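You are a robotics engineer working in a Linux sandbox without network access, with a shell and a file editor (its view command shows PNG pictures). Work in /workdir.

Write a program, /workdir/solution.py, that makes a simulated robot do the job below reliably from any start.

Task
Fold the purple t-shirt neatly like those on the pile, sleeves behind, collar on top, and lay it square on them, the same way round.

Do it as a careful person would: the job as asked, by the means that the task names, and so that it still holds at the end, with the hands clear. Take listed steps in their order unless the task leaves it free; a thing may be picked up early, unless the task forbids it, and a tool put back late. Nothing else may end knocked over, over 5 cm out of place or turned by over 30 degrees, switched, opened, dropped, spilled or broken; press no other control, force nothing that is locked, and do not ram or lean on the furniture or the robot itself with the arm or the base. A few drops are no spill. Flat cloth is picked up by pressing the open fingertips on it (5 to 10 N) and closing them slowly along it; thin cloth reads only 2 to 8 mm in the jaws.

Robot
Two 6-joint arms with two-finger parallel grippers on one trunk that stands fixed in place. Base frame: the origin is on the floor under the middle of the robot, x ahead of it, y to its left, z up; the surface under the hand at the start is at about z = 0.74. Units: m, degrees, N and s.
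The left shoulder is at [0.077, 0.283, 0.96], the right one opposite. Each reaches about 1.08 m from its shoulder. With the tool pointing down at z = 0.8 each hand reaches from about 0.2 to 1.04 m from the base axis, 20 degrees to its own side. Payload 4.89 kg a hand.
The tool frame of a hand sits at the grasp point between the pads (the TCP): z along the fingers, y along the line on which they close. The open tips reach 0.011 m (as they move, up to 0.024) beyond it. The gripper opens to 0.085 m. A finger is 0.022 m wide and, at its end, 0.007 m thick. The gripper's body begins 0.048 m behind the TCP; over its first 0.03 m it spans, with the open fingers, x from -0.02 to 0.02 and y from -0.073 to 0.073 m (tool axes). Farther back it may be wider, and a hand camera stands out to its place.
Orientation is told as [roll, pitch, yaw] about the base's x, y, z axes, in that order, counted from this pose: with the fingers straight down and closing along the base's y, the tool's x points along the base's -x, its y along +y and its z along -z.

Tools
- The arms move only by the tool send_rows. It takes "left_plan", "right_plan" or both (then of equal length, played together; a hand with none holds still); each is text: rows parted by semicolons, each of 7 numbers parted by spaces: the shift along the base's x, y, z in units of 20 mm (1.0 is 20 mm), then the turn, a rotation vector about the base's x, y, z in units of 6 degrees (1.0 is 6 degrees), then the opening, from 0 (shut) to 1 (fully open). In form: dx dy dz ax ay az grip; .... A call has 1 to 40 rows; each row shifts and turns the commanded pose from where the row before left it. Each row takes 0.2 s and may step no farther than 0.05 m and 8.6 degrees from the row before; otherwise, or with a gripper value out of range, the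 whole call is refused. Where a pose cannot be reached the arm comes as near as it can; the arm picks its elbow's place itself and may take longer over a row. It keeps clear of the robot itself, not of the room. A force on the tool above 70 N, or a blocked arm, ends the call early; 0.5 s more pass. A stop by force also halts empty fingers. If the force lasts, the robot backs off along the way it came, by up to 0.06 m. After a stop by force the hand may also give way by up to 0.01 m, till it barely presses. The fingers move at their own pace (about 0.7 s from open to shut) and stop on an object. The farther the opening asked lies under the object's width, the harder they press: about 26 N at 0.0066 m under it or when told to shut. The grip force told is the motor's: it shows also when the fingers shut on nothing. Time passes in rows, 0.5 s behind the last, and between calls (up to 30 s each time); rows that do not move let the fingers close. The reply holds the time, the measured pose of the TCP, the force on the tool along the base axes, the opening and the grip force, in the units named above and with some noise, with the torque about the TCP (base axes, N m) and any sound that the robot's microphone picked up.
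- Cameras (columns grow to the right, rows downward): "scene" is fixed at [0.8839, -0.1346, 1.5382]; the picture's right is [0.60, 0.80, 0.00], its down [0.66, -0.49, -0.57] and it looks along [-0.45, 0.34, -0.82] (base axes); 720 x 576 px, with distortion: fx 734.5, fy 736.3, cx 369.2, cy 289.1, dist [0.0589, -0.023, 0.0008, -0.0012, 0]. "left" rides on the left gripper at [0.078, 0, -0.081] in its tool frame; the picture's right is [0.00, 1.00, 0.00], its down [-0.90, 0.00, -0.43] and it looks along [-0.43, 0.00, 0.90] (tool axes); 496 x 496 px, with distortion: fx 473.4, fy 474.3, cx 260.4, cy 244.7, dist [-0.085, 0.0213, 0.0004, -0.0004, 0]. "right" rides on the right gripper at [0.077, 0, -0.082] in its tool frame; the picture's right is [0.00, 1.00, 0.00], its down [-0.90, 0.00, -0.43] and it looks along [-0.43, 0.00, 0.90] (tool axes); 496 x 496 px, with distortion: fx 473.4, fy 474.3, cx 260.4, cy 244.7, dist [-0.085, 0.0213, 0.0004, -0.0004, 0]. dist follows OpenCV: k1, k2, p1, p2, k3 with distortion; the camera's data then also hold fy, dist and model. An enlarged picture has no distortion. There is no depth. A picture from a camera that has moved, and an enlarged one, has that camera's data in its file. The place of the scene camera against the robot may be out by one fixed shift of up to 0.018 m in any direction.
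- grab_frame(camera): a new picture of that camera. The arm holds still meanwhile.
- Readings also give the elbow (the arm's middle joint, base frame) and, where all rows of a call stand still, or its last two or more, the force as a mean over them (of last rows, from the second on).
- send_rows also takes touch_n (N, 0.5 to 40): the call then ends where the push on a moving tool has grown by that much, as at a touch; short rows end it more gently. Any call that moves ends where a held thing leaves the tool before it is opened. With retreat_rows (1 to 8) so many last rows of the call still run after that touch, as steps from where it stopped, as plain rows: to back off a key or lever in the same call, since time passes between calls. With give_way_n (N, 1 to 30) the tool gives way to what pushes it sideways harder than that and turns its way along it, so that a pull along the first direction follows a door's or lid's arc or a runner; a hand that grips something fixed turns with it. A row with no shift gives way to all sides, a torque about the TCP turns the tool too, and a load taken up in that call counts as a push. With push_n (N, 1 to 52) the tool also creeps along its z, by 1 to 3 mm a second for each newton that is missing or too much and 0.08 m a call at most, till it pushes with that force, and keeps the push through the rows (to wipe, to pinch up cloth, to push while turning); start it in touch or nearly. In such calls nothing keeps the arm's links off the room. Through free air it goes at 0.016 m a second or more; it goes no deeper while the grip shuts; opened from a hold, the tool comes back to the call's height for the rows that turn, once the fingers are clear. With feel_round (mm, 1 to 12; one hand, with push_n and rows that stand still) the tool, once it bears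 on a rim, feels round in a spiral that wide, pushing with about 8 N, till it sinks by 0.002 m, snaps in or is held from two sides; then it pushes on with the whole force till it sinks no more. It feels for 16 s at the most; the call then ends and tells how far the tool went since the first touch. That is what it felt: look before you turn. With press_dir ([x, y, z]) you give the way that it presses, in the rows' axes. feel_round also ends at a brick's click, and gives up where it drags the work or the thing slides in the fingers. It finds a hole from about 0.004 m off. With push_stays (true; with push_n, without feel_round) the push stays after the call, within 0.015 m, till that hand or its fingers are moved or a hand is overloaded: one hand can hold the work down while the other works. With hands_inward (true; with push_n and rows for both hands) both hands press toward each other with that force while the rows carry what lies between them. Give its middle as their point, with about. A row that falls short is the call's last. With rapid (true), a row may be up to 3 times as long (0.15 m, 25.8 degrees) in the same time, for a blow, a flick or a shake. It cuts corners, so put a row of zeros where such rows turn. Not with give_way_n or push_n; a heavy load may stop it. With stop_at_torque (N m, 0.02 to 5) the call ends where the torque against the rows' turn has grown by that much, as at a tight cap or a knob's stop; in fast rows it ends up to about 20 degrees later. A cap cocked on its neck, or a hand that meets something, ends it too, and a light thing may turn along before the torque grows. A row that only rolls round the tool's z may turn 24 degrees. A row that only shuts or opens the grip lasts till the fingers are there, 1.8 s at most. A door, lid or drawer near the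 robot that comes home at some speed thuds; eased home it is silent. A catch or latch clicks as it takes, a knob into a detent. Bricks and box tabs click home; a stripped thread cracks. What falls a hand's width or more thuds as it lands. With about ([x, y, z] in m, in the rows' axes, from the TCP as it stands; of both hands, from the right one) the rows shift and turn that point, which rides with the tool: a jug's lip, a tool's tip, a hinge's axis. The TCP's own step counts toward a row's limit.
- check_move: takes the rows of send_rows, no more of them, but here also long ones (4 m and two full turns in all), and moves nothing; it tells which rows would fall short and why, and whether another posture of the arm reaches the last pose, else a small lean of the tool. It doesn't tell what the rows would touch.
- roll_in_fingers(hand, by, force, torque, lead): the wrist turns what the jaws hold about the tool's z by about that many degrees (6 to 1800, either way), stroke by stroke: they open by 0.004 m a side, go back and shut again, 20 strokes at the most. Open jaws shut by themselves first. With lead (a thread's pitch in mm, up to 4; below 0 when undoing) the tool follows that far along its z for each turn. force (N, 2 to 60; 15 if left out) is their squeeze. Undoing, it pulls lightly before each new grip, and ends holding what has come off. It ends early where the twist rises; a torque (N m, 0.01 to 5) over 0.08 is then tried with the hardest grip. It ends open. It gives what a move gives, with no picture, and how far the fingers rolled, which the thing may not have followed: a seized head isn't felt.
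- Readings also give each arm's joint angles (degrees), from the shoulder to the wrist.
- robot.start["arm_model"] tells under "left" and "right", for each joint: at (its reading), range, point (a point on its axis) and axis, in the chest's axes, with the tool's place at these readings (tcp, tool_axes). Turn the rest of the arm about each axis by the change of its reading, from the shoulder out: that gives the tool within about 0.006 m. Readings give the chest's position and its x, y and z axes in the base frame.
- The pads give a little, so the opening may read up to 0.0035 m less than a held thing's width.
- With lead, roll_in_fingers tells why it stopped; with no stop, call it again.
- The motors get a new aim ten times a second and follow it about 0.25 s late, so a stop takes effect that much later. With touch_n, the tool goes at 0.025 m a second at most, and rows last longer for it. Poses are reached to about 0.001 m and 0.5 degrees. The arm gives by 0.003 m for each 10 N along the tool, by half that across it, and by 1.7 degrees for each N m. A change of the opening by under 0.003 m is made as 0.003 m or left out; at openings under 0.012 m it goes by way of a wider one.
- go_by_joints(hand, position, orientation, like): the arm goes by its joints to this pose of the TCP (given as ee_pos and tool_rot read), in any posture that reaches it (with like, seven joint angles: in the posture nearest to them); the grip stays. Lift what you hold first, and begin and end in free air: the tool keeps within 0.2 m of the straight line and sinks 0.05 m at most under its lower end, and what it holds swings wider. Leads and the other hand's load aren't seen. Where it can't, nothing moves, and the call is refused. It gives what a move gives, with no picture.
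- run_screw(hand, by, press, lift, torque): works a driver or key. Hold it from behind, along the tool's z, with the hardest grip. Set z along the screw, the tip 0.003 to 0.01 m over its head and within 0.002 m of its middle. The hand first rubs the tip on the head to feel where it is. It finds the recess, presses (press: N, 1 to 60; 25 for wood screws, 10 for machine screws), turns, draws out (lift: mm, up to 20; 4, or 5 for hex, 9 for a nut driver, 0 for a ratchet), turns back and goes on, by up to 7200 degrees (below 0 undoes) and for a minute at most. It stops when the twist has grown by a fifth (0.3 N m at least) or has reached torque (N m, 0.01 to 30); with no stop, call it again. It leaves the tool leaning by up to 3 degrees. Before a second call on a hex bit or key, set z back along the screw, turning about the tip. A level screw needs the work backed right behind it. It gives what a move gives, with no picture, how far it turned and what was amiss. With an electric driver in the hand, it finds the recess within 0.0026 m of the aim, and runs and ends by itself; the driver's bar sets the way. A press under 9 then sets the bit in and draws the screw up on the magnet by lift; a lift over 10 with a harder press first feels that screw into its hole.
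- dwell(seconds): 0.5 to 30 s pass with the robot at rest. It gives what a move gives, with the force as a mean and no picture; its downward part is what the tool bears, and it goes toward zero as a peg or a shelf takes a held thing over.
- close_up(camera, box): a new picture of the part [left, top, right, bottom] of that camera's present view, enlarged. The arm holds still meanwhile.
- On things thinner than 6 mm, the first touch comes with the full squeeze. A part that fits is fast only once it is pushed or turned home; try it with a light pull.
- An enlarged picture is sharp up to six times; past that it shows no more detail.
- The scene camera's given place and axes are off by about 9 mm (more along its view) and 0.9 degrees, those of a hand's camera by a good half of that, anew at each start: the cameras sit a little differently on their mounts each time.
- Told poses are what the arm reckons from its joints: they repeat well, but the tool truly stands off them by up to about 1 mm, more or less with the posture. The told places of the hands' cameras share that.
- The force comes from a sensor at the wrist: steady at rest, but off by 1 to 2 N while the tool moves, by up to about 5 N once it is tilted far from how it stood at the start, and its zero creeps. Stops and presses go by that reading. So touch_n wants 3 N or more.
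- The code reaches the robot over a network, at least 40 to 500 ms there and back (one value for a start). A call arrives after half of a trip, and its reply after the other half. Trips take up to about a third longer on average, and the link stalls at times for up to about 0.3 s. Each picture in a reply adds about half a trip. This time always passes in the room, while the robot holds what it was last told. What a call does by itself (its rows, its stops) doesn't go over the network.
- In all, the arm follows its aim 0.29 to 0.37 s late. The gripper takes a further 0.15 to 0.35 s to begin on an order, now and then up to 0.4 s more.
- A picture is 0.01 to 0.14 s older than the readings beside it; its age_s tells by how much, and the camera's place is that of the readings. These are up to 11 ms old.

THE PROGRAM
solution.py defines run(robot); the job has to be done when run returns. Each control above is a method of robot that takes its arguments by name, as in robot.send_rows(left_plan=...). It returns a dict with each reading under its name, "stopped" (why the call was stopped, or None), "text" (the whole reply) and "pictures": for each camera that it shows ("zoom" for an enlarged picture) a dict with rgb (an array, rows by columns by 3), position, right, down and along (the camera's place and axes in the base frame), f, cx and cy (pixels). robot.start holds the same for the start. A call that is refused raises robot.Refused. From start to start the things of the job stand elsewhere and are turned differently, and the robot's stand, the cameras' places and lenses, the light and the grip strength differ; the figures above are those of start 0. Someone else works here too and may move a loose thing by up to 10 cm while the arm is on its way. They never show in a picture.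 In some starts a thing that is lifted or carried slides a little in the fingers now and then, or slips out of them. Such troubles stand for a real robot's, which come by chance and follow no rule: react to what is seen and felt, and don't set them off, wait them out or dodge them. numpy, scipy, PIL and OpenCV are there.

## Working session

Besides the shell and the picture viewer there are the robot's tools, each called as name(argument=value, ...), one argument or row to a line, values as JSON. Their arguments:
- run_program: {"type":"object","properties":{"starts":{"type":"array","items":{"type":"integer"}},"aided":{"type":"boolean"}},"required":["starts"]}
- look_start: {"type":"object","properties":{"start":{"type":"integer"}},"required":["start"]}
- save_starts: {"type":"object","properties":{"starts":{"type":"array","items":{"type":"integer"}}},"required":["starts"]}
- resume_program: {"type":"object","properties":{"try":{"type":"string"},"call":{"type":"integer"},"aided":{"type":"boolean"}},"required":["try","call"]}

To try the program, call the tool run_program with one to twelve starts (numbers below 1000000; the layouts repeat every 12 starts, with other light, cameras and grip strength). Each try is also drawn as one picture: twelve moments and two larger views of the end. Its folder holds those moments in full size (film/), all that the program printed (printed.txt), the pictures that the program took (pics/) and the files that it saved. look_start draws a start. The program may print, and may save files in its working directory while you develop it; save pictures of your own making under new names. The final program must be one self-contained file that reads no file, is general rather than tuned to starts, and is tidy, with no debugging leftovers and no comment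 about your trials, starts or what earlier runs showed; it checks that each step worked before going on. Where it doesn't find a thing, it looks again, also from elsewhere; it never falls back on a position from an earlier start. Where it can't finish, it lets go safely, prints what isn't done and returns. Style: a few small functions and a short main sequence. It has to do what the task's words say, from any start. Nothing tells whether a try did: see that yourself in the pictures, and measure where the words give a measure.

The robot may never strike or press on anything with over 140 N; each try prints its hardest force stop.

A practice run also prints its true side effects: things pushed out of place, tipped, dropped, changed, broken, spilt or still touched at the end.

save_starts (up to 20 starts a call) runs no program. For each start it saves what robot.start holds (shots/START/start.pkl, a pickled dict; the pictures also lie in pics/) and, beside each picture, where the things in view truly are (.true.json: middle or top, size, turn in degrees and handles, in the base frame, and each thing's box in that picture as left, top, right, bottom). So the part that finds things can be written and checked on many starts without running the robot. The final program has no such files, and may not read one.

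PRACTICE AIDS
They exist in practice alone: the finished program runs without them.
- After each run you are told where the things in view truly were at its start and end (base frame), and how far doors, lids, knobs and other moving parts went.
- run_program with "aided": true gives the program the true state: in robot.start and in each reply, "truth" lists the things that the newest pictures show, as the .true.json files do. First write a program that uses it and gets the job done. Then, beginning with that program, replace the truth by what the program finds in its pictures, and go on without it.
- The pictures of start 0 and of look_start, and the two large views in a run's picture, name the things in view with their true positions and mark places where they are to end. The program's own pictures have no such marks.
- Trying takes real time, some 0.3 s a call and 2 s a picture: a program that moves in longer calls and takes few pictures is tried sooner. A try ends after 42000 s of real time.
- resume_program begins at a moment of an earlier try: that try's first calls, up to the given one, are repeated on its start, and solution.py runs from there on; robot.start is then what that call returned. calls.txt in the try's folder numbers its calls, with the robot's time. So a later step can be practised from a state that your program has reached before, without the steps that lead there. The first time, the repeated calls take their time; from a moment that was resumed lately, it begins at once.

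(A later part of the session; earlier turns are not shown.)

```bash
cd /workdir/dev; cat p2_vision.py
```

```text
# ------------------------------------------------------------------ cameras

CELL = 0.001                        # maps of the table: rows run along x, columns along y
ORIGIN = np.array([0.1, -1.15])
MAP_SHAPE = (1150, 1950)

View = namedtuple("View", "rgb seen purple")


def places(cells):
    return ORIGIN + CELL * np.asarray(cells, float)


def cells(points):
    return np.clip(np.round((np.asarray(points) - ORIGIN) / CELL).astype(int), 0, np.array(MAP_SHAPE) - 1)


def grown(mask, margin):
    return cv2.distanceTransform(np.uint8(~mask), cv2.DIST_L2, 3) <= margin / CELL


def filled(polygon):
    return cv2.fillPoly(np.zeros(MAP_SHAPE, np.uint8), [np.int32(cells(polygon)[:, ::-1])], 1) > 0


def axes(picture):
    return np.array([picture["right"], picture["down"], picture["along"]])


def lens(picture):
    matrix = [[picture["f"], 0, picture["cx"]], [0, picture["fy"], picture["cy"]], [0, 0, 1]]
    return np.array(matrix), np.asarray(picture["dist"], float)


def corrected(picture, error):
    """The picture with its camera shifted and turned in its own axes."""
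    right, down, along = Rotation.from_rotvec(error[3:]).as_matrix() @ axes(picture)
    return dict(picture, position=picture["position"] + error[:3] @ axes(picture), right=right, down=down, along=along)


def finger_mask(picture, hand_pose, width):
    """The pixels that the fingers leave free."""
    free = np.zeros(picture["rgb"].shape[:2], np.uint8)
    free[2:-2, 2:-2] = 255
    tip = TIPS + 0.003 - 0.013 * (width / STROKE) ** 2
    for side in (-1, 1):
        box = [(x, side * (width / 2 + y), -z) for x in (-0.014, 0.014)
               for y, z in ((-0.003, tip), (0.014, tip), (-0.003, -0.03), (0.05, -0.02))]
        rays = (turn_of(hand_pose).apply(box) + tcp_of(hand_pose) - picture["position"]) @ axes(picture).T
        pixels = (rays / rays[:, 2:]) @ lens(picture)[0][:2].T
        cv2.fillConvexPoly(free, cv2.convexHull(np.int32(pixels)), 0)
    return free


def top_view(picture, height):
    """The picture as a map of the level plane at this height."""
    to_ray = axes(picture) @ np.column_stack([(0, CELL, 0), (CELL, 0, 0), np.append(ORIGIN, height) - picture["position"]])
    u, v = cv2.initUndistortRectifyMap(*lens(picture), None, np.linalg.inv(to_ray), MAP_SHAPE[::-1], cv2.CV_32FC1)
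    red, green, blue = cv2.split(np.log(cv2.GaussianBlur(np.float32(picture["rgb"]), (0, 0), 0.8) + 6))
    magenta = red + blue - 2 * green
    magenta -= np.percentile(magenta[(picture["free"] > 0) & (green >= np.percentile(green[picture["free"] > 0], 70))], 30)
    purple = np.float32((magenta > 0.2) & (blue > red - 0.25))
    seen = cv2.remap(picture["free"], u, v, cv2.INTER_LINEAR) == 255
    return View(cv2.remap(picture["rgb"], u, v, cv2.INTER_CUBIC), seen, seen & (cv2.remap(purple, u, v, cv2.INTER_LINEAR) > 0.5))


def mosaic(pictures, height):
    """One map from several pictures; the earlier ones count where they overlap."""
    rgb, seen, purple = top_view(pictures[0], height)
    for picture in pictures[1:]:
        view = top_view(picture, height)
        new, shared = view.seen & ~seen, view.seen & seen
        gain = (rgb[shared].sum() + 1) / (view.rgb[shared].sum() + 1)
        rgb[new], seen[new], purple[new] = np.minimum(view.rgb[new] * gain, 255), True, view.purple[new]
    return View(rgb, seen, purple)


def features(picture):
    grey = cv2.GaussianBlur(cv2.cvtColor(picture["rgb"], cv2.COLOR_RGB2GRAY), (0, 0), 0.7)
    sift = cv2.SIFT_create(1500, contrastThreshold=0.02, enable_precise_upscale=True)
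    keys, descriptors = sift.detectAndCompute(cv2.createCLAHE(3, (4, 4)).apply(grey), picture["free"])
    rays = cv2.undistortPoints(np.array([[key.pt] for key in keys]), *lens(picture))[:, 0]
    return np.column_stack([rays, np.ones(len(rays))]), descriptors


def crossing(a, b, rays_a, rays_b):
    """By how much matched rays of two pictures miss each other, where, and how far off."""
    da, db, base = rays_a @ axes(a), rays_b @ axes(b), b["position"] - a["position"]
    normal = np.cross(da, db)
    size = np.linalg.norm(normal, axis=1)
    along_a, along_b = (np.sum(np.cross(base, d) * normal, axis=1) / size ** 2 for d in (db, da))
    return normal @ base / size, a["position"] + da * along_a[:, None], np.hypot(along_a, along_b)


def mounting_error(pictures):
    """The correction of a hand camera that makes its pictures agree, and how many matches bear it out."""
    found, pairs = [features(picture) for picture in pictures], []
    for i, j in itertools.combinations(range(len(pictures)), 2):
        matches = [(a.queryIdx, a.trainIdx) for a, b in cv2.BFMatcher().knnMatch(found[i][1], found[j][1], 2)
                   if a.distance < 0.8 * b.distance]
        if matches:
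            rays_a, rays_b = (found[k][0][index] for k, index in zip((i, j), np.transpose(matches)))
            miss, point, distance = crossing(pictures[i], pictures[j], rays_a, rays_b)
            good = (abs(miss) < 0.025) & (abs(point[:, 2] - TABLE - 0.03) < 0.09)
            pairs.append((i, j, rays_a[good], rays_b[good], pictures[i]["f"] / distance[good]))
    spread = np.repeat([0.004, 0.008], 3)

    def misses(x):
        moved = [corrected(picture, x * spread) for picture in pictures]
        return np.concatenate([crossing(moved[i], moved[j], a, b)[0] * scale for i, j, a, b, scale in pairs] + [x / 2])

    fit = least_squares(misses, least_squares(misses, np.zeros(6), loss="soft_l1").x, loss="cauchy", f_scale=0.5)
    return fit.x * spread, np.sum(abs(fit.fun) < 1)


# ------------------------------------------------------------------ shapes on the table

class Frame(namedtuple("Frame", "origin axis")):
    """Coordinates on the table: along a shirt toward its collar, and to the left of that."""

    def world(self, local):
        return self.origin + np.asarray(local) @ [self.axis, left_of(self.axis)]

    def local(self, world):
        return (np.asarray(world) - self.origin) @ np.transpose([self.axis, left_of(self.axis)])


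class Pile(namedtuple("Pile", "frame length width")):
    def outline(self):
        return self.frame.world(np.array([(-1, -1), (-1, 1), (1, 1), (1, -1)]) * (self.length / 2, self.width / 2))


def blobs(mask, least):
    """The connected parts of a mask with at least this area, the largest first."""
    _, labels, stats, _ = cv2.connectedComponentsWithStats(np.uint8(mask))
    areas = stats[:, cv2.CC_STAT_AREA] * CELL ** 2
    return [labels == i for i in np.argsort(-areas) if i and areas[i] >= least]


def solid(mask):
    """The mask without specks and holes."""
    mask = cv2.morphologyEx(np.uint8(mask), cv2.MORPH_OPEN, np.ones((3, 3), np.uint8))
    outlines = cv2.findContours(mask, cv2.RETR_EXTERNAL, cv2.CHAIN_APPROX_NONE)[0]
    return cv2.drawContours(np.zeros_like(mask), [c for c in outlines if len(c) > 150], -1, 1, -1) > 0


def points_of(mask):
    return places(np.argwhere(mask))


def outline(mask):
    """The rim of a blob, counterclockwise, a point every 2 mm."""
    rim = max(cv2.findContours(np.uint8(mask), cv2.RETR_EXTERNAL, cv2.CHAIN_APPROX_NONE)[0], key=len)
    rim = gaussian_filter1d(places(rim[:, 0, ::-1]), 2, axis=0, mode="wrap")
    rim = rim if cv2.contourArea(np.float32(rim), oriented=True) > 0 else rim[::-1]
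    run = np.append(0, np.cumsum(np.linalg.norm(np.diff(rim, axis=0), axis=1)))
    return np.column_stack([np.interp(np.arange(0, run[-1], 0.002), run, c) for c in rim.T])


def flowers(view, region):
    """The orange centres of the prints within a region."""
    red, green, blue = cv2.split(np.float32(view.rgb) + 6)
    orange = region & (red > 2 * blue) & (green > 1.4 * blue)
    return [points_of(blob).mean(axis=0) for blob in blobs(orange, 0.00008)]


def print_on(view, cloth):
    """The white print on a piece of cloth."""
    _, green, blue = cv2.split(cv2.GaussianBlur(np.float32(view.rgb), (0, 0), 1.5) + 6)
    return (green / blue > 1.13 * np.median((green / blue)[cloth & view.purple])) & ~grown(~cloth, 0.006)


def box_around(points, axis, swing):
    """The tightest box around points whose length lies within `swing` degrees of `axis`."""
    best = None
    for angle in bearing(axis) + np.arange(-swing, swing + 0.1, 0.5):
        low, high = np.percentile(Frame(np.zeros(2), heading(angle)).local(points), [0.5, 99.5], axis=0)
        if best is None or np.prod(high - low) < best[0]:
            best = np.prod(high - low), Frame(Frame(np.zeros(2), heading(angle)).world((low + high) / 2), heading(angle)), high - low
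    return best[1], *best[2]


def read_folded(view, flower):
    """The folded shirt around a flower, as a Pile, and how well it fills its box."""
    cloth = solid(view.purple)
    light = points_of(print_on(view, cloth & grown(filled([flower]), 0.12))) - flower
    script = light[abs(np.linalg.norm(light, axis=1) - 0.072) < 0.022]
    if len(script) < 50:
        return None, 0
    frame = Frame(flower, -unit(script.mean(axis=0)))
    points = points_of(cloth)[::7]
    for margin in (0.02, 0.008):
        local = frame.local(points)
        near = (abs(local[:, 0] - 0.03) < 0.115 + margin) & (abs(local[:, 1]) < 0.095 + margin)
        box, length, width = box_around(points[near], frame.axis, 12)
        frame = Frame(flower, box.axis)
    return Pile(box, length, width), near.sum() * 7 * CELL ** 2 / (length * width)


def table_edge(view, start, direction):
    """How far the table goes from a point, along the base's x or y: to the first sharp straight edge."""
    level = np.log(cv2.GaussianBlur(np.float32(view.rgb).mean(axis=2), (0, 0), 1.5) + 6)
    level[~view.seen | grown(view.purple, 0.02)] = np.nan
    run = np.arange(0, 0.9, 0.002)
    grid = np.stack(np.meshgrid(run, np.arange(-0.2, 0.2, 0.004), indexing="ij"), axis=-1)
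    rows, columns = np.moveaxis(cells(Frame(start, np.asarray(direction, float)).world(grid)), -1, 0)
    steps = level[rows[:-5], columns[:-5]] - level[rows[5:], columns[5:]]
    for distance, step, seen in zip(run, steps, view.seen[rows, columns]):
        step = step[~np.isnan(step)]
        if seen.mean() < 0.1 or len(step) > 20 and np.median(step) > 0.3:
            break
    return distance + 0.005


# ------------------------------------------------------------------ reading the loose shirt

LENGTH, HALF_WIDTH = 0.43, 0.155
HALF_SHAPE = [(0, HALF_WIDTH), (0.255, HALF_WIDTH), (0.25, 0.19), (0.335, 0.23), (0.39, 0.118), (LENGTH, 0.05), (0.415, 0.02)]
SHAPE = np.array(HALF_SHAPE + [(a, -b) for a, b in reversed(HALF_SHAPE)])

Corner = namedtuple("Corner", "index place inward angle")
Hem = namedtuple("Hem", "corners frame span fit score")


def corners(rim):
    """The convex corners of a rim."""
    back, ahead = (np.roll(rim, shift, axis=0) - rim for shift in (14, -14))
    angle = (bearing(back.T) - bearing(ahead.T)) % 360
    sharpest = np.min([np.roll(angle, shift) for shift in range(-12, 13)], axis=0)
    return [Corner(i, rim[i], heading(bearing(ahead[i]) + angle[i] / 2), angle[i])
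            for i in np.flatnonzero((angle == sharpest) & (angle < 152))]


def stitching(view, rim):
    """For each point of a rim, how clearly a thin dark line runs beside it as on a hem."""
    grey = np.log(np.float32(view.rgb).mean(axis=2) + 6)
    along = np.roll(rim, -5, axis=0) - np.roll(rim, 5, axis=0)
    inward = left_of(along.T).T / np.linalg.norm(along, axis=1)[:, None]
    depths = np.arange(0.005, 0.0285, 0.001)
    rows, columns = np.moveaxis(np.float32((rim[:, None] + depths[:, None] * inward[:, None] - ORIGIN) / CELL), -1, 0)
    band = gaussian_filter1d(cv2.remap(grey, columns, rows, cv2.INTER_LINEAR), 4, axis=0, mode="wrap")
    dips = np.minimum(band[:, :-8], band[:, 8:]) - band[:, 4:-4]
    return np.clip(dips[:, 2:-3].max(axis=1) / 0.05, 0, 1)


def overlap(mask, frame, shape=SHAPE):
    model = filled(frame.world(shape))
    return np.sum(mask & model) / np.sum(mask | model)


def hems(view, shirt):
    """Pairs of corners that could be the ends of the hem, the likeliest first."""
    rim = outline(shirt)
    stitches, found = stitching(view, rim), []
    for a, b in itertools.permutations(corners(rim), 2):
        span, between = np.linalg.norm(b.place - a.place), (a.index + np.arange((b.index - a.index) % len(rim))) % len(rim)
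        if 0.17 < span < 0.335 and 0.002 * len(between) < min(0.37, 1.35 * span):
            frame = Frame((a.place + b.place) / 2, left_of(unit(b.place - a.place)))
            fit, hollow = overlap(shirt, frame), frame.local(rim[between])[:, 0].max()
            score = fit + 0.5 * stitches[between].mean() - 5 * hollow - 0.5 * max(0, 0.29 - span)
            found.append(Hem((a, b), frame, span, fit, score))
    return sorted(found, key=lambda hem: -hem.score)
```

```bash
cd /workdir/dev; cat p3_task.py; cat hooks.py var2.py build.sh
```

```text
# ------------------------------------------------------------------ looking

PARK = {hand: pose((0.42, 0.42 * SIDE[hand]), 1.13, 0, 1) for hand in HANDS}


def view_pose(hand, target, height, back, yaw):
    """The pose from which a hand's camera looks at a place on the table."""
    target = np.append(target, TABLE)
    eye = target + np.append(-back * heading(yaw), height)
    while True:
        sight = target - eye
        tilt = np.degrees(np.arctan(sight[:2] / -sight[2])) - 25.5 * heading(yaw)
        p = pose(eye, eye[2], yaw, 1, tilt)
        p[:3] -= turn_of(p).apply((-0.078, 0, 0.081 + TIPS))
        if arm_span(hand, p) < REACH:
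            return p
        eye = eye + 0.01 * unit(SHOULDER[hand] + (0.2, 0, 0.3) - eye)


class Cameras:
    """Takes pictures with the hand cameras, corrected for the way they sit on their mounts."""

    def __init__(self, arms):
        self.arms, self.error = arms, dict.fromkeys(HANDS, np.zeros(6))

    def grab(self, hand):
        picture = self.arms.robot.grab_frame(camera=hand)["pictures"][hand]
        free = finger_mask(picture, self.arms.at(hand), self.arms.readings[hand + "_gripper_width"])
        return corrected(dict(picture, free=free), self.error[hand])

    def look(self, target, hand=None, height=0.6, back=0.1, yaw=0):
        hand = hand or ("left" if target[1] > -0.08 else "right")
        poses = dict(PARK, **{hand: view_pose(hand, target, height, back, yaw)})
        if hand == "left" and target[1] < -0.08:
            poses["right"] = pose((0.42, target[1] - 0.36), 1.13, 0, 1)
        self.arms.move({name: [p] for name, p in poses.items()})
        return self.grab(hand)

    def calibrate(self, target):
        for hand in HANDS:
            views = ((0.58, 0.05, 0), (0.36, 0.1, 55), (0.33, 0.22, 0), (0.36, 0.1, -55), (0.33, 0, 0))
            error, support = mounting_error([self.look(target, hand, *view) for view in views])
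            if support > 60:
                self.error[hand] = self.error[hand] + error

    def survey(self, pictures, height, ignore=None):
        """A map from these pictures and from more of wherever purple cloth runs out of sight."""
        pictures = list(pictures)
        for _ in range(4):
            view = mosaic(pictures, height)
            cloth = solid(view.purple if ignore is None else view.purple & ~ignore)
            cut = blobs(cloth & grown(~view.seen, 0.004), 0.00003)
            if not cut:
                break
            pictures.append(self.look(points_of(cut[0]).mean(axis=0)))
        return mosaic(pictures, height)


class Table:
    """Knows where the pile and the free work space are, and finds the loose shirt."""

    def __init__(self, cameras):
        self.cameras, self.pile, self.pile_top = cameras, None, TABLE + 0.03
        pictures = []
        for targets in ([(0.58, 0.28), (0.58, -0.28)], [(0.8, 0.1), (0.6, 0.55), (0.75, -0.5)]):
            pictures += [cameras.look(target, height=0.68, back=0.16) for target in targets]
            view = cameras.survey(pictures, self.pile_top)
            self.pile = self.pile_in(view)
            shirt = self.shirt_in(view) if self.pile else None
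            if shirt is not None:
                break
        else:
            raise Mishap("the loose shirt and the pile were not both found")
        self.shirt_place = points_of(shirt).mean(axis=0)
        cameras.calibrate(self.shirt_place)
        self.measure_pile()
        view = mosaic([cameras.look(target, height=0.68, back=0.16) for target in [(0.55, 0.28), (0.55, -0.1)]], TABLE)
        self.near = self.shirt_place[0] - table_edge(view, self.shirt_place, (-1, 0))
        self.left = self.shirt_place[1] + table_edge(view, self.shirt_place, (0, 1))

    @staticmethod
    def pile_in(view):
        found = [read_folded(view, flower) for flower in flowers(view, solid(view.purple))]
        pile, fill = max(found, key=lambda item: item[1], default=(None, 0))
        return pile if fill > 0.9 else None

    def pile_mask(self, margin):
        return grown(filled(self.pile.outline()), margin)

    def shirt_in(self, view):
        return next(iter(blobs(solid(view.purple & ~self.pile_mask(0.025)), 0.012)), None)

    def measure_pile(self):
        """Take the pile's height from two sights of its flower, then its outline at that height."""
        pictures = [self.cameras.look(self.pile.frame.origin, "right", 0.45, back) for back in (0.22, 0.02)]
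        views = [top_view(picture, self.pile_top) for picture in pictures]
        marks = [flowers(view, self.pile_mask(0.08) & solid(view.purple)) for view in views]
        if all(marks):
            slopes = [(mark[0] - picture["position"][:2]) / (picture["position"][2] - self.pile_top)
                      for mark, picture in zip(marks, pictures)]
            self.pile_top += (marks[0][0] - marks[1][0]) @ (slopes[0] - slopes[1]) / np.sum((slopes[0] - slopes[1]) ** 2)
        self.pile = self.pile_in(top_view(pictures[1], self.pile_top - 0.003)) or self.pile

    def site(self):
        """Middle of the near edge of the free space in which the shirt is spread."""
        beside_pile = self.pile.outline()[:, 1].max() + 0.275
        return np.array([max(self.near + 0.045, 0.36), min(max(beside_pile, 0), self.left - 0.25)])

    def find_shirt(self, height=0.005):
        for target in (self.shirt_place, self.site() + (0.2, 0.15), self.site() + (0.2, -0.3)):
            view = self.cameras.survey([self.cameras.look(target)], TABLE + height, self.pile_mask(0.045))
            shirt = self.shirt_in(view)
            if shirt is not None:
                self.shirt_place = points_of(shirt).mean(axis=0)
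                return view, shirt
        raise Mishap("the shirt is out of sight")


# ------------------------------------------------------------------ handling cloth

BITE = 0.45         # opening with which the fingertips are set on the cloth
HANG = TABLE + 0.45


Grasp = namedtuple("Grasp", "pose sweep")


def grasp_at(hand, xy, yaw, sweep=(0, 0), opening=BITE):
    """Fingertips on the table, leaning as far as the reach needs, but only so that both stay level."""
    for turn in (yaw, bearing(xy - SHOULDER[hand][:2])):
        for tilt in sorted(range(-40, 41, 2), key=abs):
            p = pose(xy, TABLE, turn, opening, tilt * heading(turn))
            if arm_span(hand, raised(p, 0.05)) < REACH:
                return Grasp(p, np.asarray(sweep))
    raise Mishap("the cloth is out of reach")


def edge_grasp(hand, edge, inward, about_yaw, depth=0.0, opening=BITE):
    """One finger on the cloth, the other beside its edge."""
    yaw = about_yaw + (bearing(inward) - about_yaw) % 180 - 90
    return grasp_at(hand, edge + (EDGE_IN + depth) * inward, yaw, SWEEP * opening / BITE * inward, opening)


def pinch(arms, grasps, thickness=0.008):
    """Press the open fingertips on the cloth and close them slowly along it."""
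    paths = {hand: [raised(grasp.pose, z) for z in (0.16, thickness + 0.025, thickness)] for hand, grasp in grasps.items()}
    arms.move({hand: paths.get(hand, [PARK[hand]] * 3) for hand in HANDS})
    shares = [0] * 3 + list(np.linspace(0, 1, 7)[1:]) + [1, 1]
    arms.move({hand: [arms.at(hand) + [*share * grasp.sweep, 0, 0.8 * (i % 2), 0, 0, -share * arms.grip[hand]]
                      for i, share in enumerate(shares)] for hand, grasp in grasps.items()}, push_n=7)
    check_hold(arms, grasps)


def check_hold(arms, hands):
    if not all(arms.holds(hand) for hand in hands):
        raise Mishap("the cloth is not in the fingers")


def let_go(arms, hands, away=(0, 0), grip=0.3):
    opened = {hand: gripping(arms.at(hand), grip) for hand in hands}
    arms.move({hand: [p, p + [*away, 0.03, 0, 0, 0, 0], p + [*away, 0.17, 0, 0, 0, 0]] for hand, p in opened.items()})


def put_down(arms, table):
    """Lay down whatever the hands still hold, on the free space, and take them clear."""
    hands = [hand for hand in HANDS if arms.holds(hand)]
    free = {hand: arms.at(hand) for hand in HANDS if hand not in hands}
    if free:
        arms.move({hand: [gripping(p, 0.5), gripping(raised(p, max(0, 1.0 - p[2])), 1), PARK[hand]] for hand, p in free.items()})
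    if hands:
        across = {hand: 0.1 * SIDE[hand] * (len(hands) - 1) for hand in hands}
        arms.move({hand: [raised(arms.at(hand), max(0, 1.0 - arms.at(hand)[2])),
                          pose(table.site() + (0.4, across[hand]), HANG, 0, 0),
                          pose(table.site() + (0.02, across[hand]), TABLE + 0.02, 0, 0)] for hand in hands})
        let_go(arms, hands)
        table.shirt_place = table.site() + (0.2, 0)


def lay_out(arms, table, places, away):
    """Lift the shirt by two places, stretch it between the hands and drape it on the free space."""
    places = sorted(places, key=lambda place: -place[1])
    gap, yaw = np.linalg.norm(places[0] - places[1]), bearing(places[0] - places[1]) - 90
    pinch(arms, {hand: grasp_at(hand, place, yaw) for hand, place in zip(HANDS, places)})

    def pair(along, z, width):
        return [pose(table.site() + (along, SIDE[hand] * width / 2), z, 0, 0) for hand in HANDS]

    arms.move({hand: [raised(arms.at(hand), 0.1), p] for hand, p in zip(HANDS, pair(0.2, HANG, min(gap, 0.38) - 0.015))})
    arms.move({hand: [p] for hand, p in zip(HANDS, pair(0.2, HANG, 0.4))}, touch_n=3)
    check_hold(arms, HANDS)
    width = arms.at("left")[1] - arms.at("right")[1] - 0.002
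    run = (0, 0.4, 0.46) if away else (0.47, 0.07, 0.01)
    path = [pair(along, z, width) for along, z in zip(run, (HANG - 0.015, TABLE + 0.036, TABLE + 0.011))]
    arms.move(dict(zip(HANDS, zip(*path))))
    let_go(arms, HANDS, (0.02 if away else -0.02, 0), 0.5)
    table.shirt_place = table.site() + (0.25, 0)


def face_up(view, shirt):
    return np.sum(shirt & ~view.purple & ~grown(~shirt, 0.01)) * CELL ** 2 > 0.0008


def spread(arms, table):
    """Drape the shirt until it lies flat on its face; returns its frame."""
    for attempt in range(ROUNDS):
        view, shirt = table.find_shirt()
        hem = next(iter(hems(view, shirt)), None)
        note("spread", attempt, hem and np.round(hem[2:], 3), face_up(view, shirt))
        if hem and hem.fit > 0.8 and abs(hem.frame.axis[0]) > 0.9 and not face_up(view, shirt):
            return shirt_frame(shirt, hem.frame), shirt
        if hem and hem.score > 0.85:
            places = [corner.place + 0.015 * corner.inward for corner in hem.corners]
            lay_out(arms, table, places, face_up(view, shirt) == (hem.frame.axis[0] > 0))
        else:
            tips = max(itertools.combinations(corners(outline(shirt)), 2),
                       key=lambda pair: np.linalg.norm(pair[0].place - pair[1].place) - 0.001 * (pair[0].angle + pair[1].angle))
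            lay_out(arms, table, [tip.place + 0.021 * tip.inward for tip in tips], True)
    raise Mishap("the shirt did not come to lie flat")


def collar_of(shirt, frame):
    points = points_of(shirt)
    along = frame.local(points)[:, 0]
    return points[along > along.max() - 0.03].mean(axis=0)


def shirt_frame(shirt, frame):
    """The frame from the middle of the hem through the middles of the body and the collar."""
    points = points_of(shirt)[::3]
    waist = points[abs(frame.local(points)[:, 0] - 0.11) < 0.08].mean(axis=0)
    frame = Frame(waist, unit(collar_of(shirt, frame) - waist))
    return Frame(frame.world((np.percentile(frame.local(points)[:, 0], 0.6), 0)), frame.axis)


def forward_yaw(frame):
    return bearing(frame.axis * frame.axis[0])


def cuff_of(frame, shirt, side):
    """The outer end of a sleeve and the way from there up the sleeve."""
    rim = outline(shirt)
    local = frame.local(rim) * (1, side)
    index = np.argmax(np.where(local[:, 0] > 0.21, local @ (-0.25, 1), -1))
    inward = unit(np.roll(rim, 10, axis=0)[index] + np.roll(rim, -10, axis=0)[index] - 2 * rim[index])
    up = unit(frame.world((0.37, side * 0.13)) - rim[index])
    return rim[index] + CUFF_SIDE * (inward - up * (inward @ up)), up


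def stretch_sleeves(arms, frame, shirt):
    """Draw both sleeves out by their cuffs till the chest is taut."""
    sides = {hand: SIDE[hand] * np.sign(frame.axis[0]) for hand in HANDS}
    cuffs = {hand: cuff_of(frame, shirt, side) for hand, side in sides.items()}
    pinch(arms, {hand: edge_grasp(hand, *cuffs[hand], forward_yaw(frame) + 45 * side) for hand, side in sides.items()})

    def out(across):
        return {hand: [pose(frame.world((0.335, side * across)), TABLE + 0.012, forward_yaw(frame) + 20 * side, 0)]
                for hand, side in sides.items()}

    arms.move({hand: [raised(arms.at(hand), 0.02), *path] for hand, path in out(0.175).items()}, 0.02)
    arms.move(out(0.235), touch_n=3)
    check_hold(arms, HANDS)
    let_go(arms, HANDS)


def turn_over(arms, grasps, goals, yaws, tilt):
    """Pinch the cloth and carry it over in a low arch to the goals."""
    pinch(arms, grasps)
    paths = {}
    for hand, goal in goals.items():
        start = arms.at(hand)
        way = goal - start[:2]
        end = pose(goal, TABLE + 0.018, yaws[hand], 0, -tilt * unit(way))
        paths[hand] = [raised(start + (end - start) * (1 - np.cos(turn)) / 2, 0.36 * np.linalg.norm(way) * np.sin(turn))
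                       for turn in np.linspace(0, np.pi, 11)[1:]]
    arms.move(paths)
    check_hold(arms, grasps)
    let_go(arms, grasps, 0.015 * unit(way))


def fold_side(arms, frame, shirt, side, half_width):
    """Fold one side with its sleeve onto the back."""
    rim = frame.local(outline(shirt)) * (1, side)
    inward, yaw = -side * left_of(frame.axis), forward_yaw(frame)
    corner = rim[np.argmax(np.where(abs(rim[:, 0] - 0.018) < 0.004, rim[:, 1], -1))]
    edges = [(frame.world(corner * (1, side)), inward, corner)]
    if SLEEVE == "bulge":
        cuff = rim[np.argmax(rim @ (0.45, 1))] - (0.012, 0)
        edges.append((frame.world(cuff * (1, side)), inward, cuff - (0, 0.015)))
    else:
        cuff, up = cuff_of(frame, shirt, side)
        edges.append((cuff, up, (0.39, 0.118) + np.linalg.norm(frame.local(cuff) * (1, side) - (0.39, 0.118)) * heading(118)))
    edges = dict(zip(HANDS, sorted(edges, key=lambda edge: -edge[0][0])))
    grasps = {hand: edge_grasp(hand, edge, way, yaw + 45 * side * (way is not inward)) for hand, (edge, way, _) in edges.items()}
    goals = {hand: frame.world((flat[0], side * (2 * half_width - flat[1] + SIDE_SHORT))) for hand, (_, _, flat) in edges.items()}
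    note("side", side, edges, goals, frame)
    turn_over(arms, grasps, goals, {hand: yaw - 15 * side * (way is not inward) for hand, (_, way, _) in edges.items()}, SIDE_TILT)


def fold_hem(arms, frame, shirt, length):
    """Fold the lower half onto the back of the upper one."""
    local = frame.local(points_of(shirt))
    top = np.percentile(local[:, 0], 99.9)
    middle = np.percentile(local[abs(local[:, 0] - 0.03) < 0.02, 1], [99, 1]).mean()
    grasps, goals = {}, {}
    for hand in HANDS:
        across = middle + 0.066 * SIDE[hand] * np.sign(frame.axis[0])
        hem = np.percentile(local[abs(local[:, 1] - across) < 0.011, 0], 0.7)
        grasps[hand] = edge_grasp(hand, frame.world((hem, across)), frame.axis, forward_yaw(frame) - 90 * SIDE[hand])
        goals[hand] = frame.world((2 * (top - length) - hem - HEM_SHORT, across - middle))
    note("hem", top, middle, goals, frame)
    turn_over(arms, grasps, goals, {hand: grasp.pose[3] for hand, grasp in grasps.items()}, HEM_TILT)


def stack(arms, table, frame, shirt):
    """Lift the folded shirt by its fold and drape it on the pile, collar first and face up."""
    box, length, width = box_around(points_of(shirt)[::5], frame.axis, 10)
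    note("bundle", length, width, bearing(box.axis), box)
    pile = table.pile
    turned = 90 if box.axis[0] > 0 else -90
    pinch(arms, {"right": edge_grasp("right", box.world((-length / 2, 0)), box.axis, forward_yaw(box) + turned, *CARRY)}, 0.015)
    start, yaw = arms.at("right"), bearing(pile.frame.axis) - 90
    arms.move({"right": [pose(box.world((-0.3 * length, 0)), TABLE + 0.5 * length, start[3], 0),
                         pose(box.world((0.05 * length, 0)), TABLE + length + 0.01, start[3], 0),
                         pose(box.world((0.1 * length, 0)), table.pile_top + length + 0.04, start[3], 0)]})
    check_hold(arms, ["right"])
    path = [(0.5, 0.03, 1, 0.04), (0.5, 0.03, 1, 0.0), (0.5, -0.03, 1, -0.035), (0, 0, 0.58, 0), (-0.3, 0, 0.26, 0), (-0.5, 0.014, 0, 0.02)]
    path = [pose(pile.frame.world((a * length + b + 0.003, 0)), table.pile_top + c * length + d, yaw, 0,
                 CARRY_TILT * (1 - c) * pile.frame.axis) for a, b, c, d in path]
    arms.move({"right": path[:1]})
    check_hold(arms, ["right"])
    arms.move({"right": path[1:4]}, 0.025)
    check_hold(arms, ["right"])
    arms.move({"right": path[4:]}, 0.025)
    check_hold(arms, ["right"])
    let_go(arms, ["right"], -0.015 * pile.frame.axis)


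def run(robot):
    arms = Arms(robot)
    table = Table(Cameras(arms))
    note("table", table.pile, table.pile_top, table.near, table.left, table.site())
    for attempt in range(2):
        try:
            frame, shirt = spread(arms, table)
            break
        except Mishap as mishap:
            note("mishap", mishap)
            if "flat" in str(mishap):
                return
            put_down(arms, table)
    else:
        return
    try:
        if STRETCH:
            note("sleeves")
            stretch_sleeves(arms, frame, shirt)
            view, shirt = table.find_shirt()
            frame = shirt_frame(shirt, frame)
        for side in (-1, 1):
            collar = collar_of(shirt, frame)
            fold_side(arms, frame, shirt, side, table.pile.width / 2 + 0.003)
            view, shirt = table.find_shirt(0.008)
            frame = Frame(frame.origin + collar_of(shirt, frame) - collar, frame.axis)
        fold_hem(arms, frame, shirt, table.pile.length + 0.01)
        view, shirt = table.find_shirt(0.012)
        stack(arms, table, frame, shirt)
        note("done")
        for height, back in ((0.45, 0.02), (0.25, 0.25)):
            table.cameras.look(table.pile.frame.origin, "right", height, back)
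        table.cameras.look(table.pile.frame.origin, "right", 0.2, 0.25, -80)
    except Mishap as mishap:
        note("mishap", mishap)
        let_go(arms, HANDS)
        table.find_shirt()


# ---- dev hooks
import os, json, time, traceback
K = int(os.getcwd().split("start")[-1]) if "start" in os.getcwd() else 0
LOG = open("log.txt", "a")
STAGE = ["init"]
def note(*a):
    STAGE[0] = str(a[0]) + (str(a[1]) if len(a) > 1 and isinstance(a[1], int) else "")
    print("##", *a, file=LOG, flush=True)
class Spy:
    def __init__(s, robot):
        s.robot, s.start, s.n, s.t0, s.Refused = robot, robot.start, 0, time.time(), robot.Refused
        s.truth = None; s.st = dict(robot.start)
    def __getattr__(s, name):
        def call(**kw):
            r = getattr(s.robot, name)(**kw); s.n += 1; s.st.update(r); st = s.st
            if name == "grab_frame":
                cam = kw["camera"]; pic = r["pictures"][cam]; tag = f"v{s.n:03d}_{STAGE[0]}_{cam}"
                t = [t for t in (r.get("truth") or []) if t.get("name") == "purple t-shirt"]
                extra = {"truth": r.get("truth")}
                if cam != "scene":
                    extra.update(hand_pose=ARMS[0].at(cam).tolist(), width=st[cam + "_gripper_width"], error=CAMS[0].error[cam].tolist())
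                cv2.imwrite(tag + ".png", pic["rgb"][:, :, ::-1])
                json.dump({**{k: (v.tolist() if hasattr(v, "tolist") else v) for k, v in pic.items() if k != "rgb"}, **extra}, open(tag + ".json", "w"))
                print(f"[{s.n} {tag}]", t and {k: t[0].get(k) for k in ("own_corners", "neck", "lies_open")}, file=LOG, flush=True)
            else:
                n = len((kw.get("left_plan") or kw.get("right_plan") or "").split(";"))
                print(f"[{s.n} {name[:4]}{n} t={st['clock']} real={time.time()-s.t0:.0f}]", *[f"{h[0]}: {np.round(st[h+'_ee_pos'],3).tolist()} {np.round(st[h+'_tool_rot']).astype(int).tolist()} F={st[h+'_wrist_force']} w={st[h+'_gripper_width']}" for h in HANDS if h + "_plan" in kw], r.get("stopped") or "", file=LOG, flush=True)
            return r
        return call
ARMS, CAMS = [], []
_a, _c, _run = Arms.__init__, Cameras.__init__, run
def _ai(self, robot): _a(self, robot); ARMS.append(self)
def _ci(self, arms): _c(self, arms); CAMS.append(self)
Arms.__init__, Cameras.__init__ = _ai, _ci
def run(robot):
    try:
        _run(Spy(robot))
    except Exception:
        traceback.print_exc(file=LOG); LOG.flush(); print(traceback.format_exc()[-300:])
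k = K % 12
ROUNDS = 4
STRETCH = k % 3 != 0
SLEEVE = "bulge" if k % 6 == 3 or k == 6 else "cuff"
EDGE_IN, SWEEP, SIDE_SHORT, HEM_SHORT = [(0.009, 0, 0.024, 0.050), (0.002, 0.015, 0.008, 0.035)][k % 2]
CUFF_SIDE = 0.012
SIDE_TILT = 25 if k < 6 else 40
HEM_TILT = 0 if k % 4 < 2 else 25
CARRY = [(0, 0.45), (0.008, 0.45), (0.004, 0.7)][k // 4]
CARRY_TILT = 15 * (k // 2 % 2)
_ch = check_hold
def check_hold(arms, hands):
    if STAGE[0][:4] in ("slee", "bund"):
        old = STAGE[0]; STAGE[0] = old + "hold"
        for cam in ["scene", *hands] if old == "bundle" else hands:
            arms.robot.grab_frame(camera=cam)
        STAGE[0] = old
    _ch(arms, hands)
#!/bin/sh
# build.sh [extra dev files...]
cd /workdir/dev
{ cat p1_motion.py; printf '\n\n'; cat p2_vision.py p3_task.py; for f in "$@"; do cat $f; done; } > ../solution.py
python3 -m py_compile ../solution.py; rm -rf ../__pycache__
```

```bash
cd /workdir; ls runs/008_start177 runs/008_start177/film; cat dev/mont.py dev/show.py; tail -30 runs/008_start177/log.txt
```

```text
runs/008_start177:
calls.txt
film
film.png
log.txt
pics
printed.txt
solution.py
v002_init_left.json
v002_init_left.png
v004_init_right.json
v004_init_right.png
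v006_init_left.json
v006_init_left.png
v008_init_left.json
v008_init_left.png
v010_init_left.json
v010_init_left.png
v012_init_left.json
v012_init_left.png
v014_init_left.json
v014_init_left.png
v016_init_left.json
v016_init_left.png
v018_init_right.json
v018_init_right.png
v020_init_right.json
v020_init_right.png
v022_init_right.json
v022_init_right.png
v024_init_right.json
v024_init_right.png
v026_init_right.json
v026_init_right.png
v028_init_right.json
v028_init_right.png
v030_init_right.json
v030_init_right.png
v032_init_left.json
v032_init_left.png
v034_init_right.json
v034_init_right.png
v036_table_left.json
v036_table_left.png
v044_spread0_left.json
v044_spread0_left.png
v052_spread1_left.json
v052_spread1_left.png
v058_side-1_left.json
v058_side-1_left.png
v064_side1_left.json
v064_side1_left.png
v070_hem_left.json
v070_hem_left.png
v073_bundlehold_scene.json
v073_bundlehold_scene.png
v074_bundlehold_right.json
v074_bundlehold_right.png
v076_bundlehold_scene.json
v076_bundlehold_scene.png
v077_bundlehold_right.json
v077_bundlehold_right.png
v079_bundlehold_scene.json
v079_bundlehold_scene.png
v080_bundlehold_right.json
v080_bundlehold_right.png
v082_bundlehold_scene.json
v082_bundlehold_scene.png
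v083_bundlehold_right.json
v083_bundlehold_right.png
v085_bundlehold_scene.json
v085_bundlehold_scene.png
v086_bundlehold_right.json
v086_bundlehold_right.png
v089_done_right.json
v089_done_right.png
v091_done_right.json
v091_done_right.png
v093_done_right.json
v093_done_right.png

runs/008_start177/film:
00_0s.png
01_19s.png
02_31s.png
03_50s.png
04_73s.png
05_93s.png
06_109s.png
07_134s.png
08_163s.png
09_189s.png
10_199s.png
11_217s.png
import sys, cv2, numpy as np, glob
def mont(files,out,cols=4,h=400,label=True):
    ims=[]
    for f in files:
        m=cv2.imread(f); m=cv2.resize(m,(int(m.shape[1]*h/m.shape[0]),h),interpolation=cv2.INTER_AREA)
        if label: cv2.putText(m,f.split('start')[-1].replace('/pics','').replace('.png','').replace('.jpg',''),(4,14),0,0.45,(0,0,255),1)
        ims.append(m)
    w=max(m.shape[1] for m in ims)
    ims=[np.pad(m,((0,0),(0,w-m.shape[1]),(0,0))) for m in ims]
    while len(ims)%cols: ims.append(np.zeros_like(ims[0]))
    cv2.imwrite(out,np.vstack([np.hstack(ims[i:i+cols]) for i in range(0,len(ims),cols)]))
if __name__=="__main__":
    mont(sys.argv[3:],'/tmp/a.png',int(sys.argv[1]),int(sys.argv[2]))
"""show.py RUN stages(comma) starts(comma or all) size scale [cols]: top views (robot's view, far = up) of the first survey picture(s) per stage"""
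exec(open('/workdir/dev/t_vis.py').read())
import re
run,stages,starts,size,scale=sys.argv[1],sys.argv[2].split(','),sys.argv[3],int(sys.argv[4]),float(sys.argv[5])
dirs=sorted(glob.glob(f'/workdir/runs/{run}_start*'),key=lambda d:int(d.split('start')[-1]))
if starts!='all': dirs=[d for d in dirs if d.split('start')[-1] in starts.split(',')]
ims=[]
for d in dirs:
    for st in stages:
        if st=='flat': st=sorted(re.sub(r'.*v\d+_(.*)_\w+\.png',r'\1',f) for f in glob.glob(d+'/v*_spread?_*.png'))[-1]
        fs=sorted(glob.glob(d+f'/v???_{st}_left.png')+glob.glob(d+f'/v???_{st}_right.png'))
        if not fs:
            if len(stages)>1: ims.append(np.zeros((size,size,3),np.uint8))
            continue
        P=[load(f[:-4]) for f in fs]; v=mosaic(P[:1] if st.startswith('done') else P[:2],0.795 if st.startswith('done') else 0.748)
        T=[t for t in (P[0].get('truth') or []) if t['name']=='purple t-shirt'] if not isinstance(P[0].get('truth'),np.ndarray) else []
        B=blobs(solid(v.purple),0.008)
        c=P[0]['position'][:2]+P[0]['along'][:2]*(P[0]['position'][2]-0.74)/-P[0]['along'][2]
        sh=min(B,key=lambda b:np.linalg.norm(points_of(b).mean(0)-c))
        im=np.uint8(np.clip(np.float32(v.rgb)*(125/np.median(v.rgb[sh].mean(1))),0,255))
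        im=crop(im,sh,size)[::-1,::-1].copy()
        cv2.putText(im,d.split('start')[-1]+' '+st,(4,int(16/scale)),0,0.5/scale,(255,0,0),max(1,int(1.5/scale)))
        ims.append(im)
sheet(ims,int(sys.argv[6]) if len(sys.argv)>6 else len(stages),scale)
[66 send11 t=163.5 real=1870] l: [0.412, 0.284, 0.769] [0, 0, -89] F=[-2.0, -0.5, 6.2] w=0.0029 r: [0.423, 0.152, 0.768] [-1, 0, 92] F=[-1.4, 0.0, 7.0] w=0.0065 
[67 send16 t=167.9 real=2003] l: [0.766, 0.286, 0.78] [0, 0, -89] F=[-0.2, 0.2, 1.6] w=0.0029 r: [0.762, 0.154, 0.779] [-2, -1, 91] F=[0.2, 0.6, 1.2] w=0.0029 
[68 send6 t=170.8 real=2094] l: [0.781, 0.287, 0.949] [0, 0, -88] F=[-0.6, 0.3, -0.6] w=0.0259 r: [0.775, 0.151, 0.948] [-8, -6, 92] F=[0.3, 0.5, -0.6] w=0.0259 
[69 send16 t=175.3 real=2102] l: [0.56, 0.222, 1.241] [0, 16, 0] F=[-1.0, -0.2, -0.9] w=0.0851 r: [0.419, -0.419, 1.153] [0, 0, 0] F=[0.2, -0.2, -0.3] w=0.0851 
[70 v070_hem_left] {'own_corners': [[0.78, 0.204, 0.745], [0.789, 0.269, 0.759], [0.724, 0.301, 0.753], [0.701, 0.14, 0.754]], 'neck': [0.815, 0.215, 0.742], 'lies_open': 0.28}
## bundle 0.21505014523933108 0.190906108472929 0.4328389602919905 Frame(origin=array([0.70419208, 0.22025868]), axis=array([0.99997147, 0.00755439]))
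[71 send20 t=181.2 real=2122] l: [0.42, 0.42, 1.154] [0, 0, 0] F=[-0.5, 0.0, -0.5] w=0.0851 r: [0.603, 0.219, 0.78] [0, 0, 90] F=[0.2, 0.6, 0.1] w=0.0612 
[72 send11 t=184.5 real=2205] r: [0.627, 0.219, 0.768] [0, 0, 90] F=[-1.9, 0.5, 6.4] w=0.004 
[73 v073_bundlehold_scene] {'own_corners': [[0.78, 0.202, 0.744], [0.787, 0.27, 0.759], [0.723, 0.301, 0.754], [0.701, 0.14, 0.755]], 'neck': [0.815, 0.215, 0.742], 'lies_open': 0.26}
[74 v074_bundlehold_right] {'own_corners': [[0.78, 0.202, 0.744], [0.787, 0.27, 0.759], [0.723, 0.301, 0.754], [0.701, 0.14, 0.755]], 'neck': [0.815, 0.215, 0.742], 'lies_open': 0.26}
[75 send9 t=188.6 real=2327] r: [0.72, 0.215, 1.049] [-13, -12, 92] F=[0.4, 0.1, -0.6] w=0.0036 
[76 v076_bundlehold_scene] {'own_corners': [[0.722, 0.19, 0.801], [0.725, 0.264, 0.834], [0.654, 0.237, 0.787], [0.633, 0.163, 0.779]], 'neck': [0.792, 0.263, 0.804], 'lies_open': 0.15}
[77 v077_bundlehold_right] {'own_corners': [[0.723, 0.195, 0.801], [0.727, 0.263, 0.834], [0.656, 0.233, 0.787], [0.631, 0.167, 0.779]], 'neck': [0.793, 0.264, 0.805], 'lies_open': 0.15}
[78 send18 t=194.7 real=2463] r: [0.69, -0.109, 1.053] [0, 0, -56] F=[-0.4, 0.4, -0.1] w=0.0036 
[79 v079_bundlehold_scene] {'own_corners': [[0.707, -0.071, 0.809], [0.702, -0.154, 0.831], [0.751, -0.096, 0.785], [0.68, 0.0, 0.788]], 'neck': [0.641, -0.141, 0.8], 'lies_open': 0.14}
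[80 v080_bundlehold_right] {'own_corners': [[0.71, -0.074, 0.809], [0.699, -0.157, 0.832], [0.752, -0.103, 0.784], [0.685, -0.003, 0.787]], 'neck': [0.639, -0.141, 0.801], 'lies_open': 0.14}
[81 send9 t=198.8 real=2557] r: [0.577, -0.186, 0.923] [0, 0, -56] F=[0.3, 0.6, 0.0] w=0.0036 
[82 v082_bundlehold_scene] {'own_corners': [[0.702, -0.082, 0.757], [0.704, -0.195, 0.789], [0.745, -0.101, 0.741], [0.67, -0.005, 0.741]], 'neck': [0.65, -0.132, 0.79], 'lies_open': 0.22}
[83 v083_bundlehold_right] {'own_corners': [[0.702, -0.082, 0.757], [0.704, -0.195, 0.789], [0.745, -0.101, 0.741], [0.67, -0.005, 0.741]], 'neck': [0.65, -0.132, 0.79], 'lies_open': 0.22}
[84 send6 t=202.5 real=2649] r: [0.499, -0.238, 0.819] [0, 0, -56] F=[0.9, 0.4, 0.2] w=0.0036 
[85 v085_bundlehold_scene] {'own_corners': [[0.658, -0.095, 0.806], [0.693, -0.207, 0.787], [0.736, -0.199, 0.749], [0.639, -0.032, 0.758]], 'neck': [0.636, -0.142, 0.783], 'lies_open': 0.3}
[86 v086_bundlehold_right] {'own_corners': [[0.658, -0.095, 0.806], [0.693, -0.207, 0.787], [0.736, -0.199, 0.749], [0.639, -0.032, 0.758]], 'neck': [0.636, -0.142, 0.783], 'lies_open': 0.3}
[87 send6 t=206.6 real=2725] r: [0.486, -0.247, 0.989] [0, 0, -56] F=[0.4, 0.1, -0.3] w=0.0259 
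## done
[88 send8 t=209.5 real=2729] l: [0.42, 0.42, 1.154] [0, 0, 0] F=[-0.1, 0.4, -0.5] w=0.0851 r: [0.594, -0.187, 1.084] [0, 23, 0] F=[0.0, -0.1, -1.0] w=0.0851 
[89 v089_done_right] {'own_corners': [[0.66, -0.094, 0.803], [0.693, -0.207, 0.786], [0.736, -0.199, 0.747], [0.64, -0.031, 0.755]], 'neck': [0.636, -0.142, 0.783], 'lies_open': 0.3}
[90 send6 t=212.4 real=2735] l: [0.42, 0.42, 1.154] [0, 0, 0] F=[-0.3, 0.1, -0.5] w=0.0851 r: [0.424, -0.187, 0.94] [0, -19, 0] F=[0.5, 0.4, 0.4] w=0.0851 
[91 v091_done_right] {'own_corners': [[0.66, -0.094, 0.803], [0.693, -0.207, 0.786], [0.736, -0.199, 0.747], [0.64, -0.031, 0.755]], 'neck': [0.636, -0.142, 0.783], 'lies_open': 0.3}
[92 send11 t=216.4 real=2743] l: [0.42, 0.42, 1.154] [0, 0, 0] F=[-0.5, 0.4, -0.4] w=0.0851 r: [0.552, -0.046, 0.903] [3, -27, -80] F=[0.4, 0.1, 0.8] w=0.0851 
[93 v093_done_right] {'own_corners': [[0.66, -0.094, 0.803], [0.693, -0.207, 0.786], [0.736, -0.199, 0.747], [0.64, -0.031, 0.755]], 'neck': [0.636, -0.142, 0.783], 'lies_open': 0.3}
```

```bash
cd /workdir; python3 dev/mont.py 4 420 runs/008_start177/v070_hem_left.png runs/008_start177/v07[369]_bundlehold_scene.png runs/008_start177/v08[25]_bundlehold_scene.png runs/008_start177/v089_done_right.png runs/008_start177/v091_done_right.png runs/008_start177/v07[47]_bundlehold_right.png runs/008_start177/v08[36]_bundlehold_right.png
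```

```text
(no output)
```

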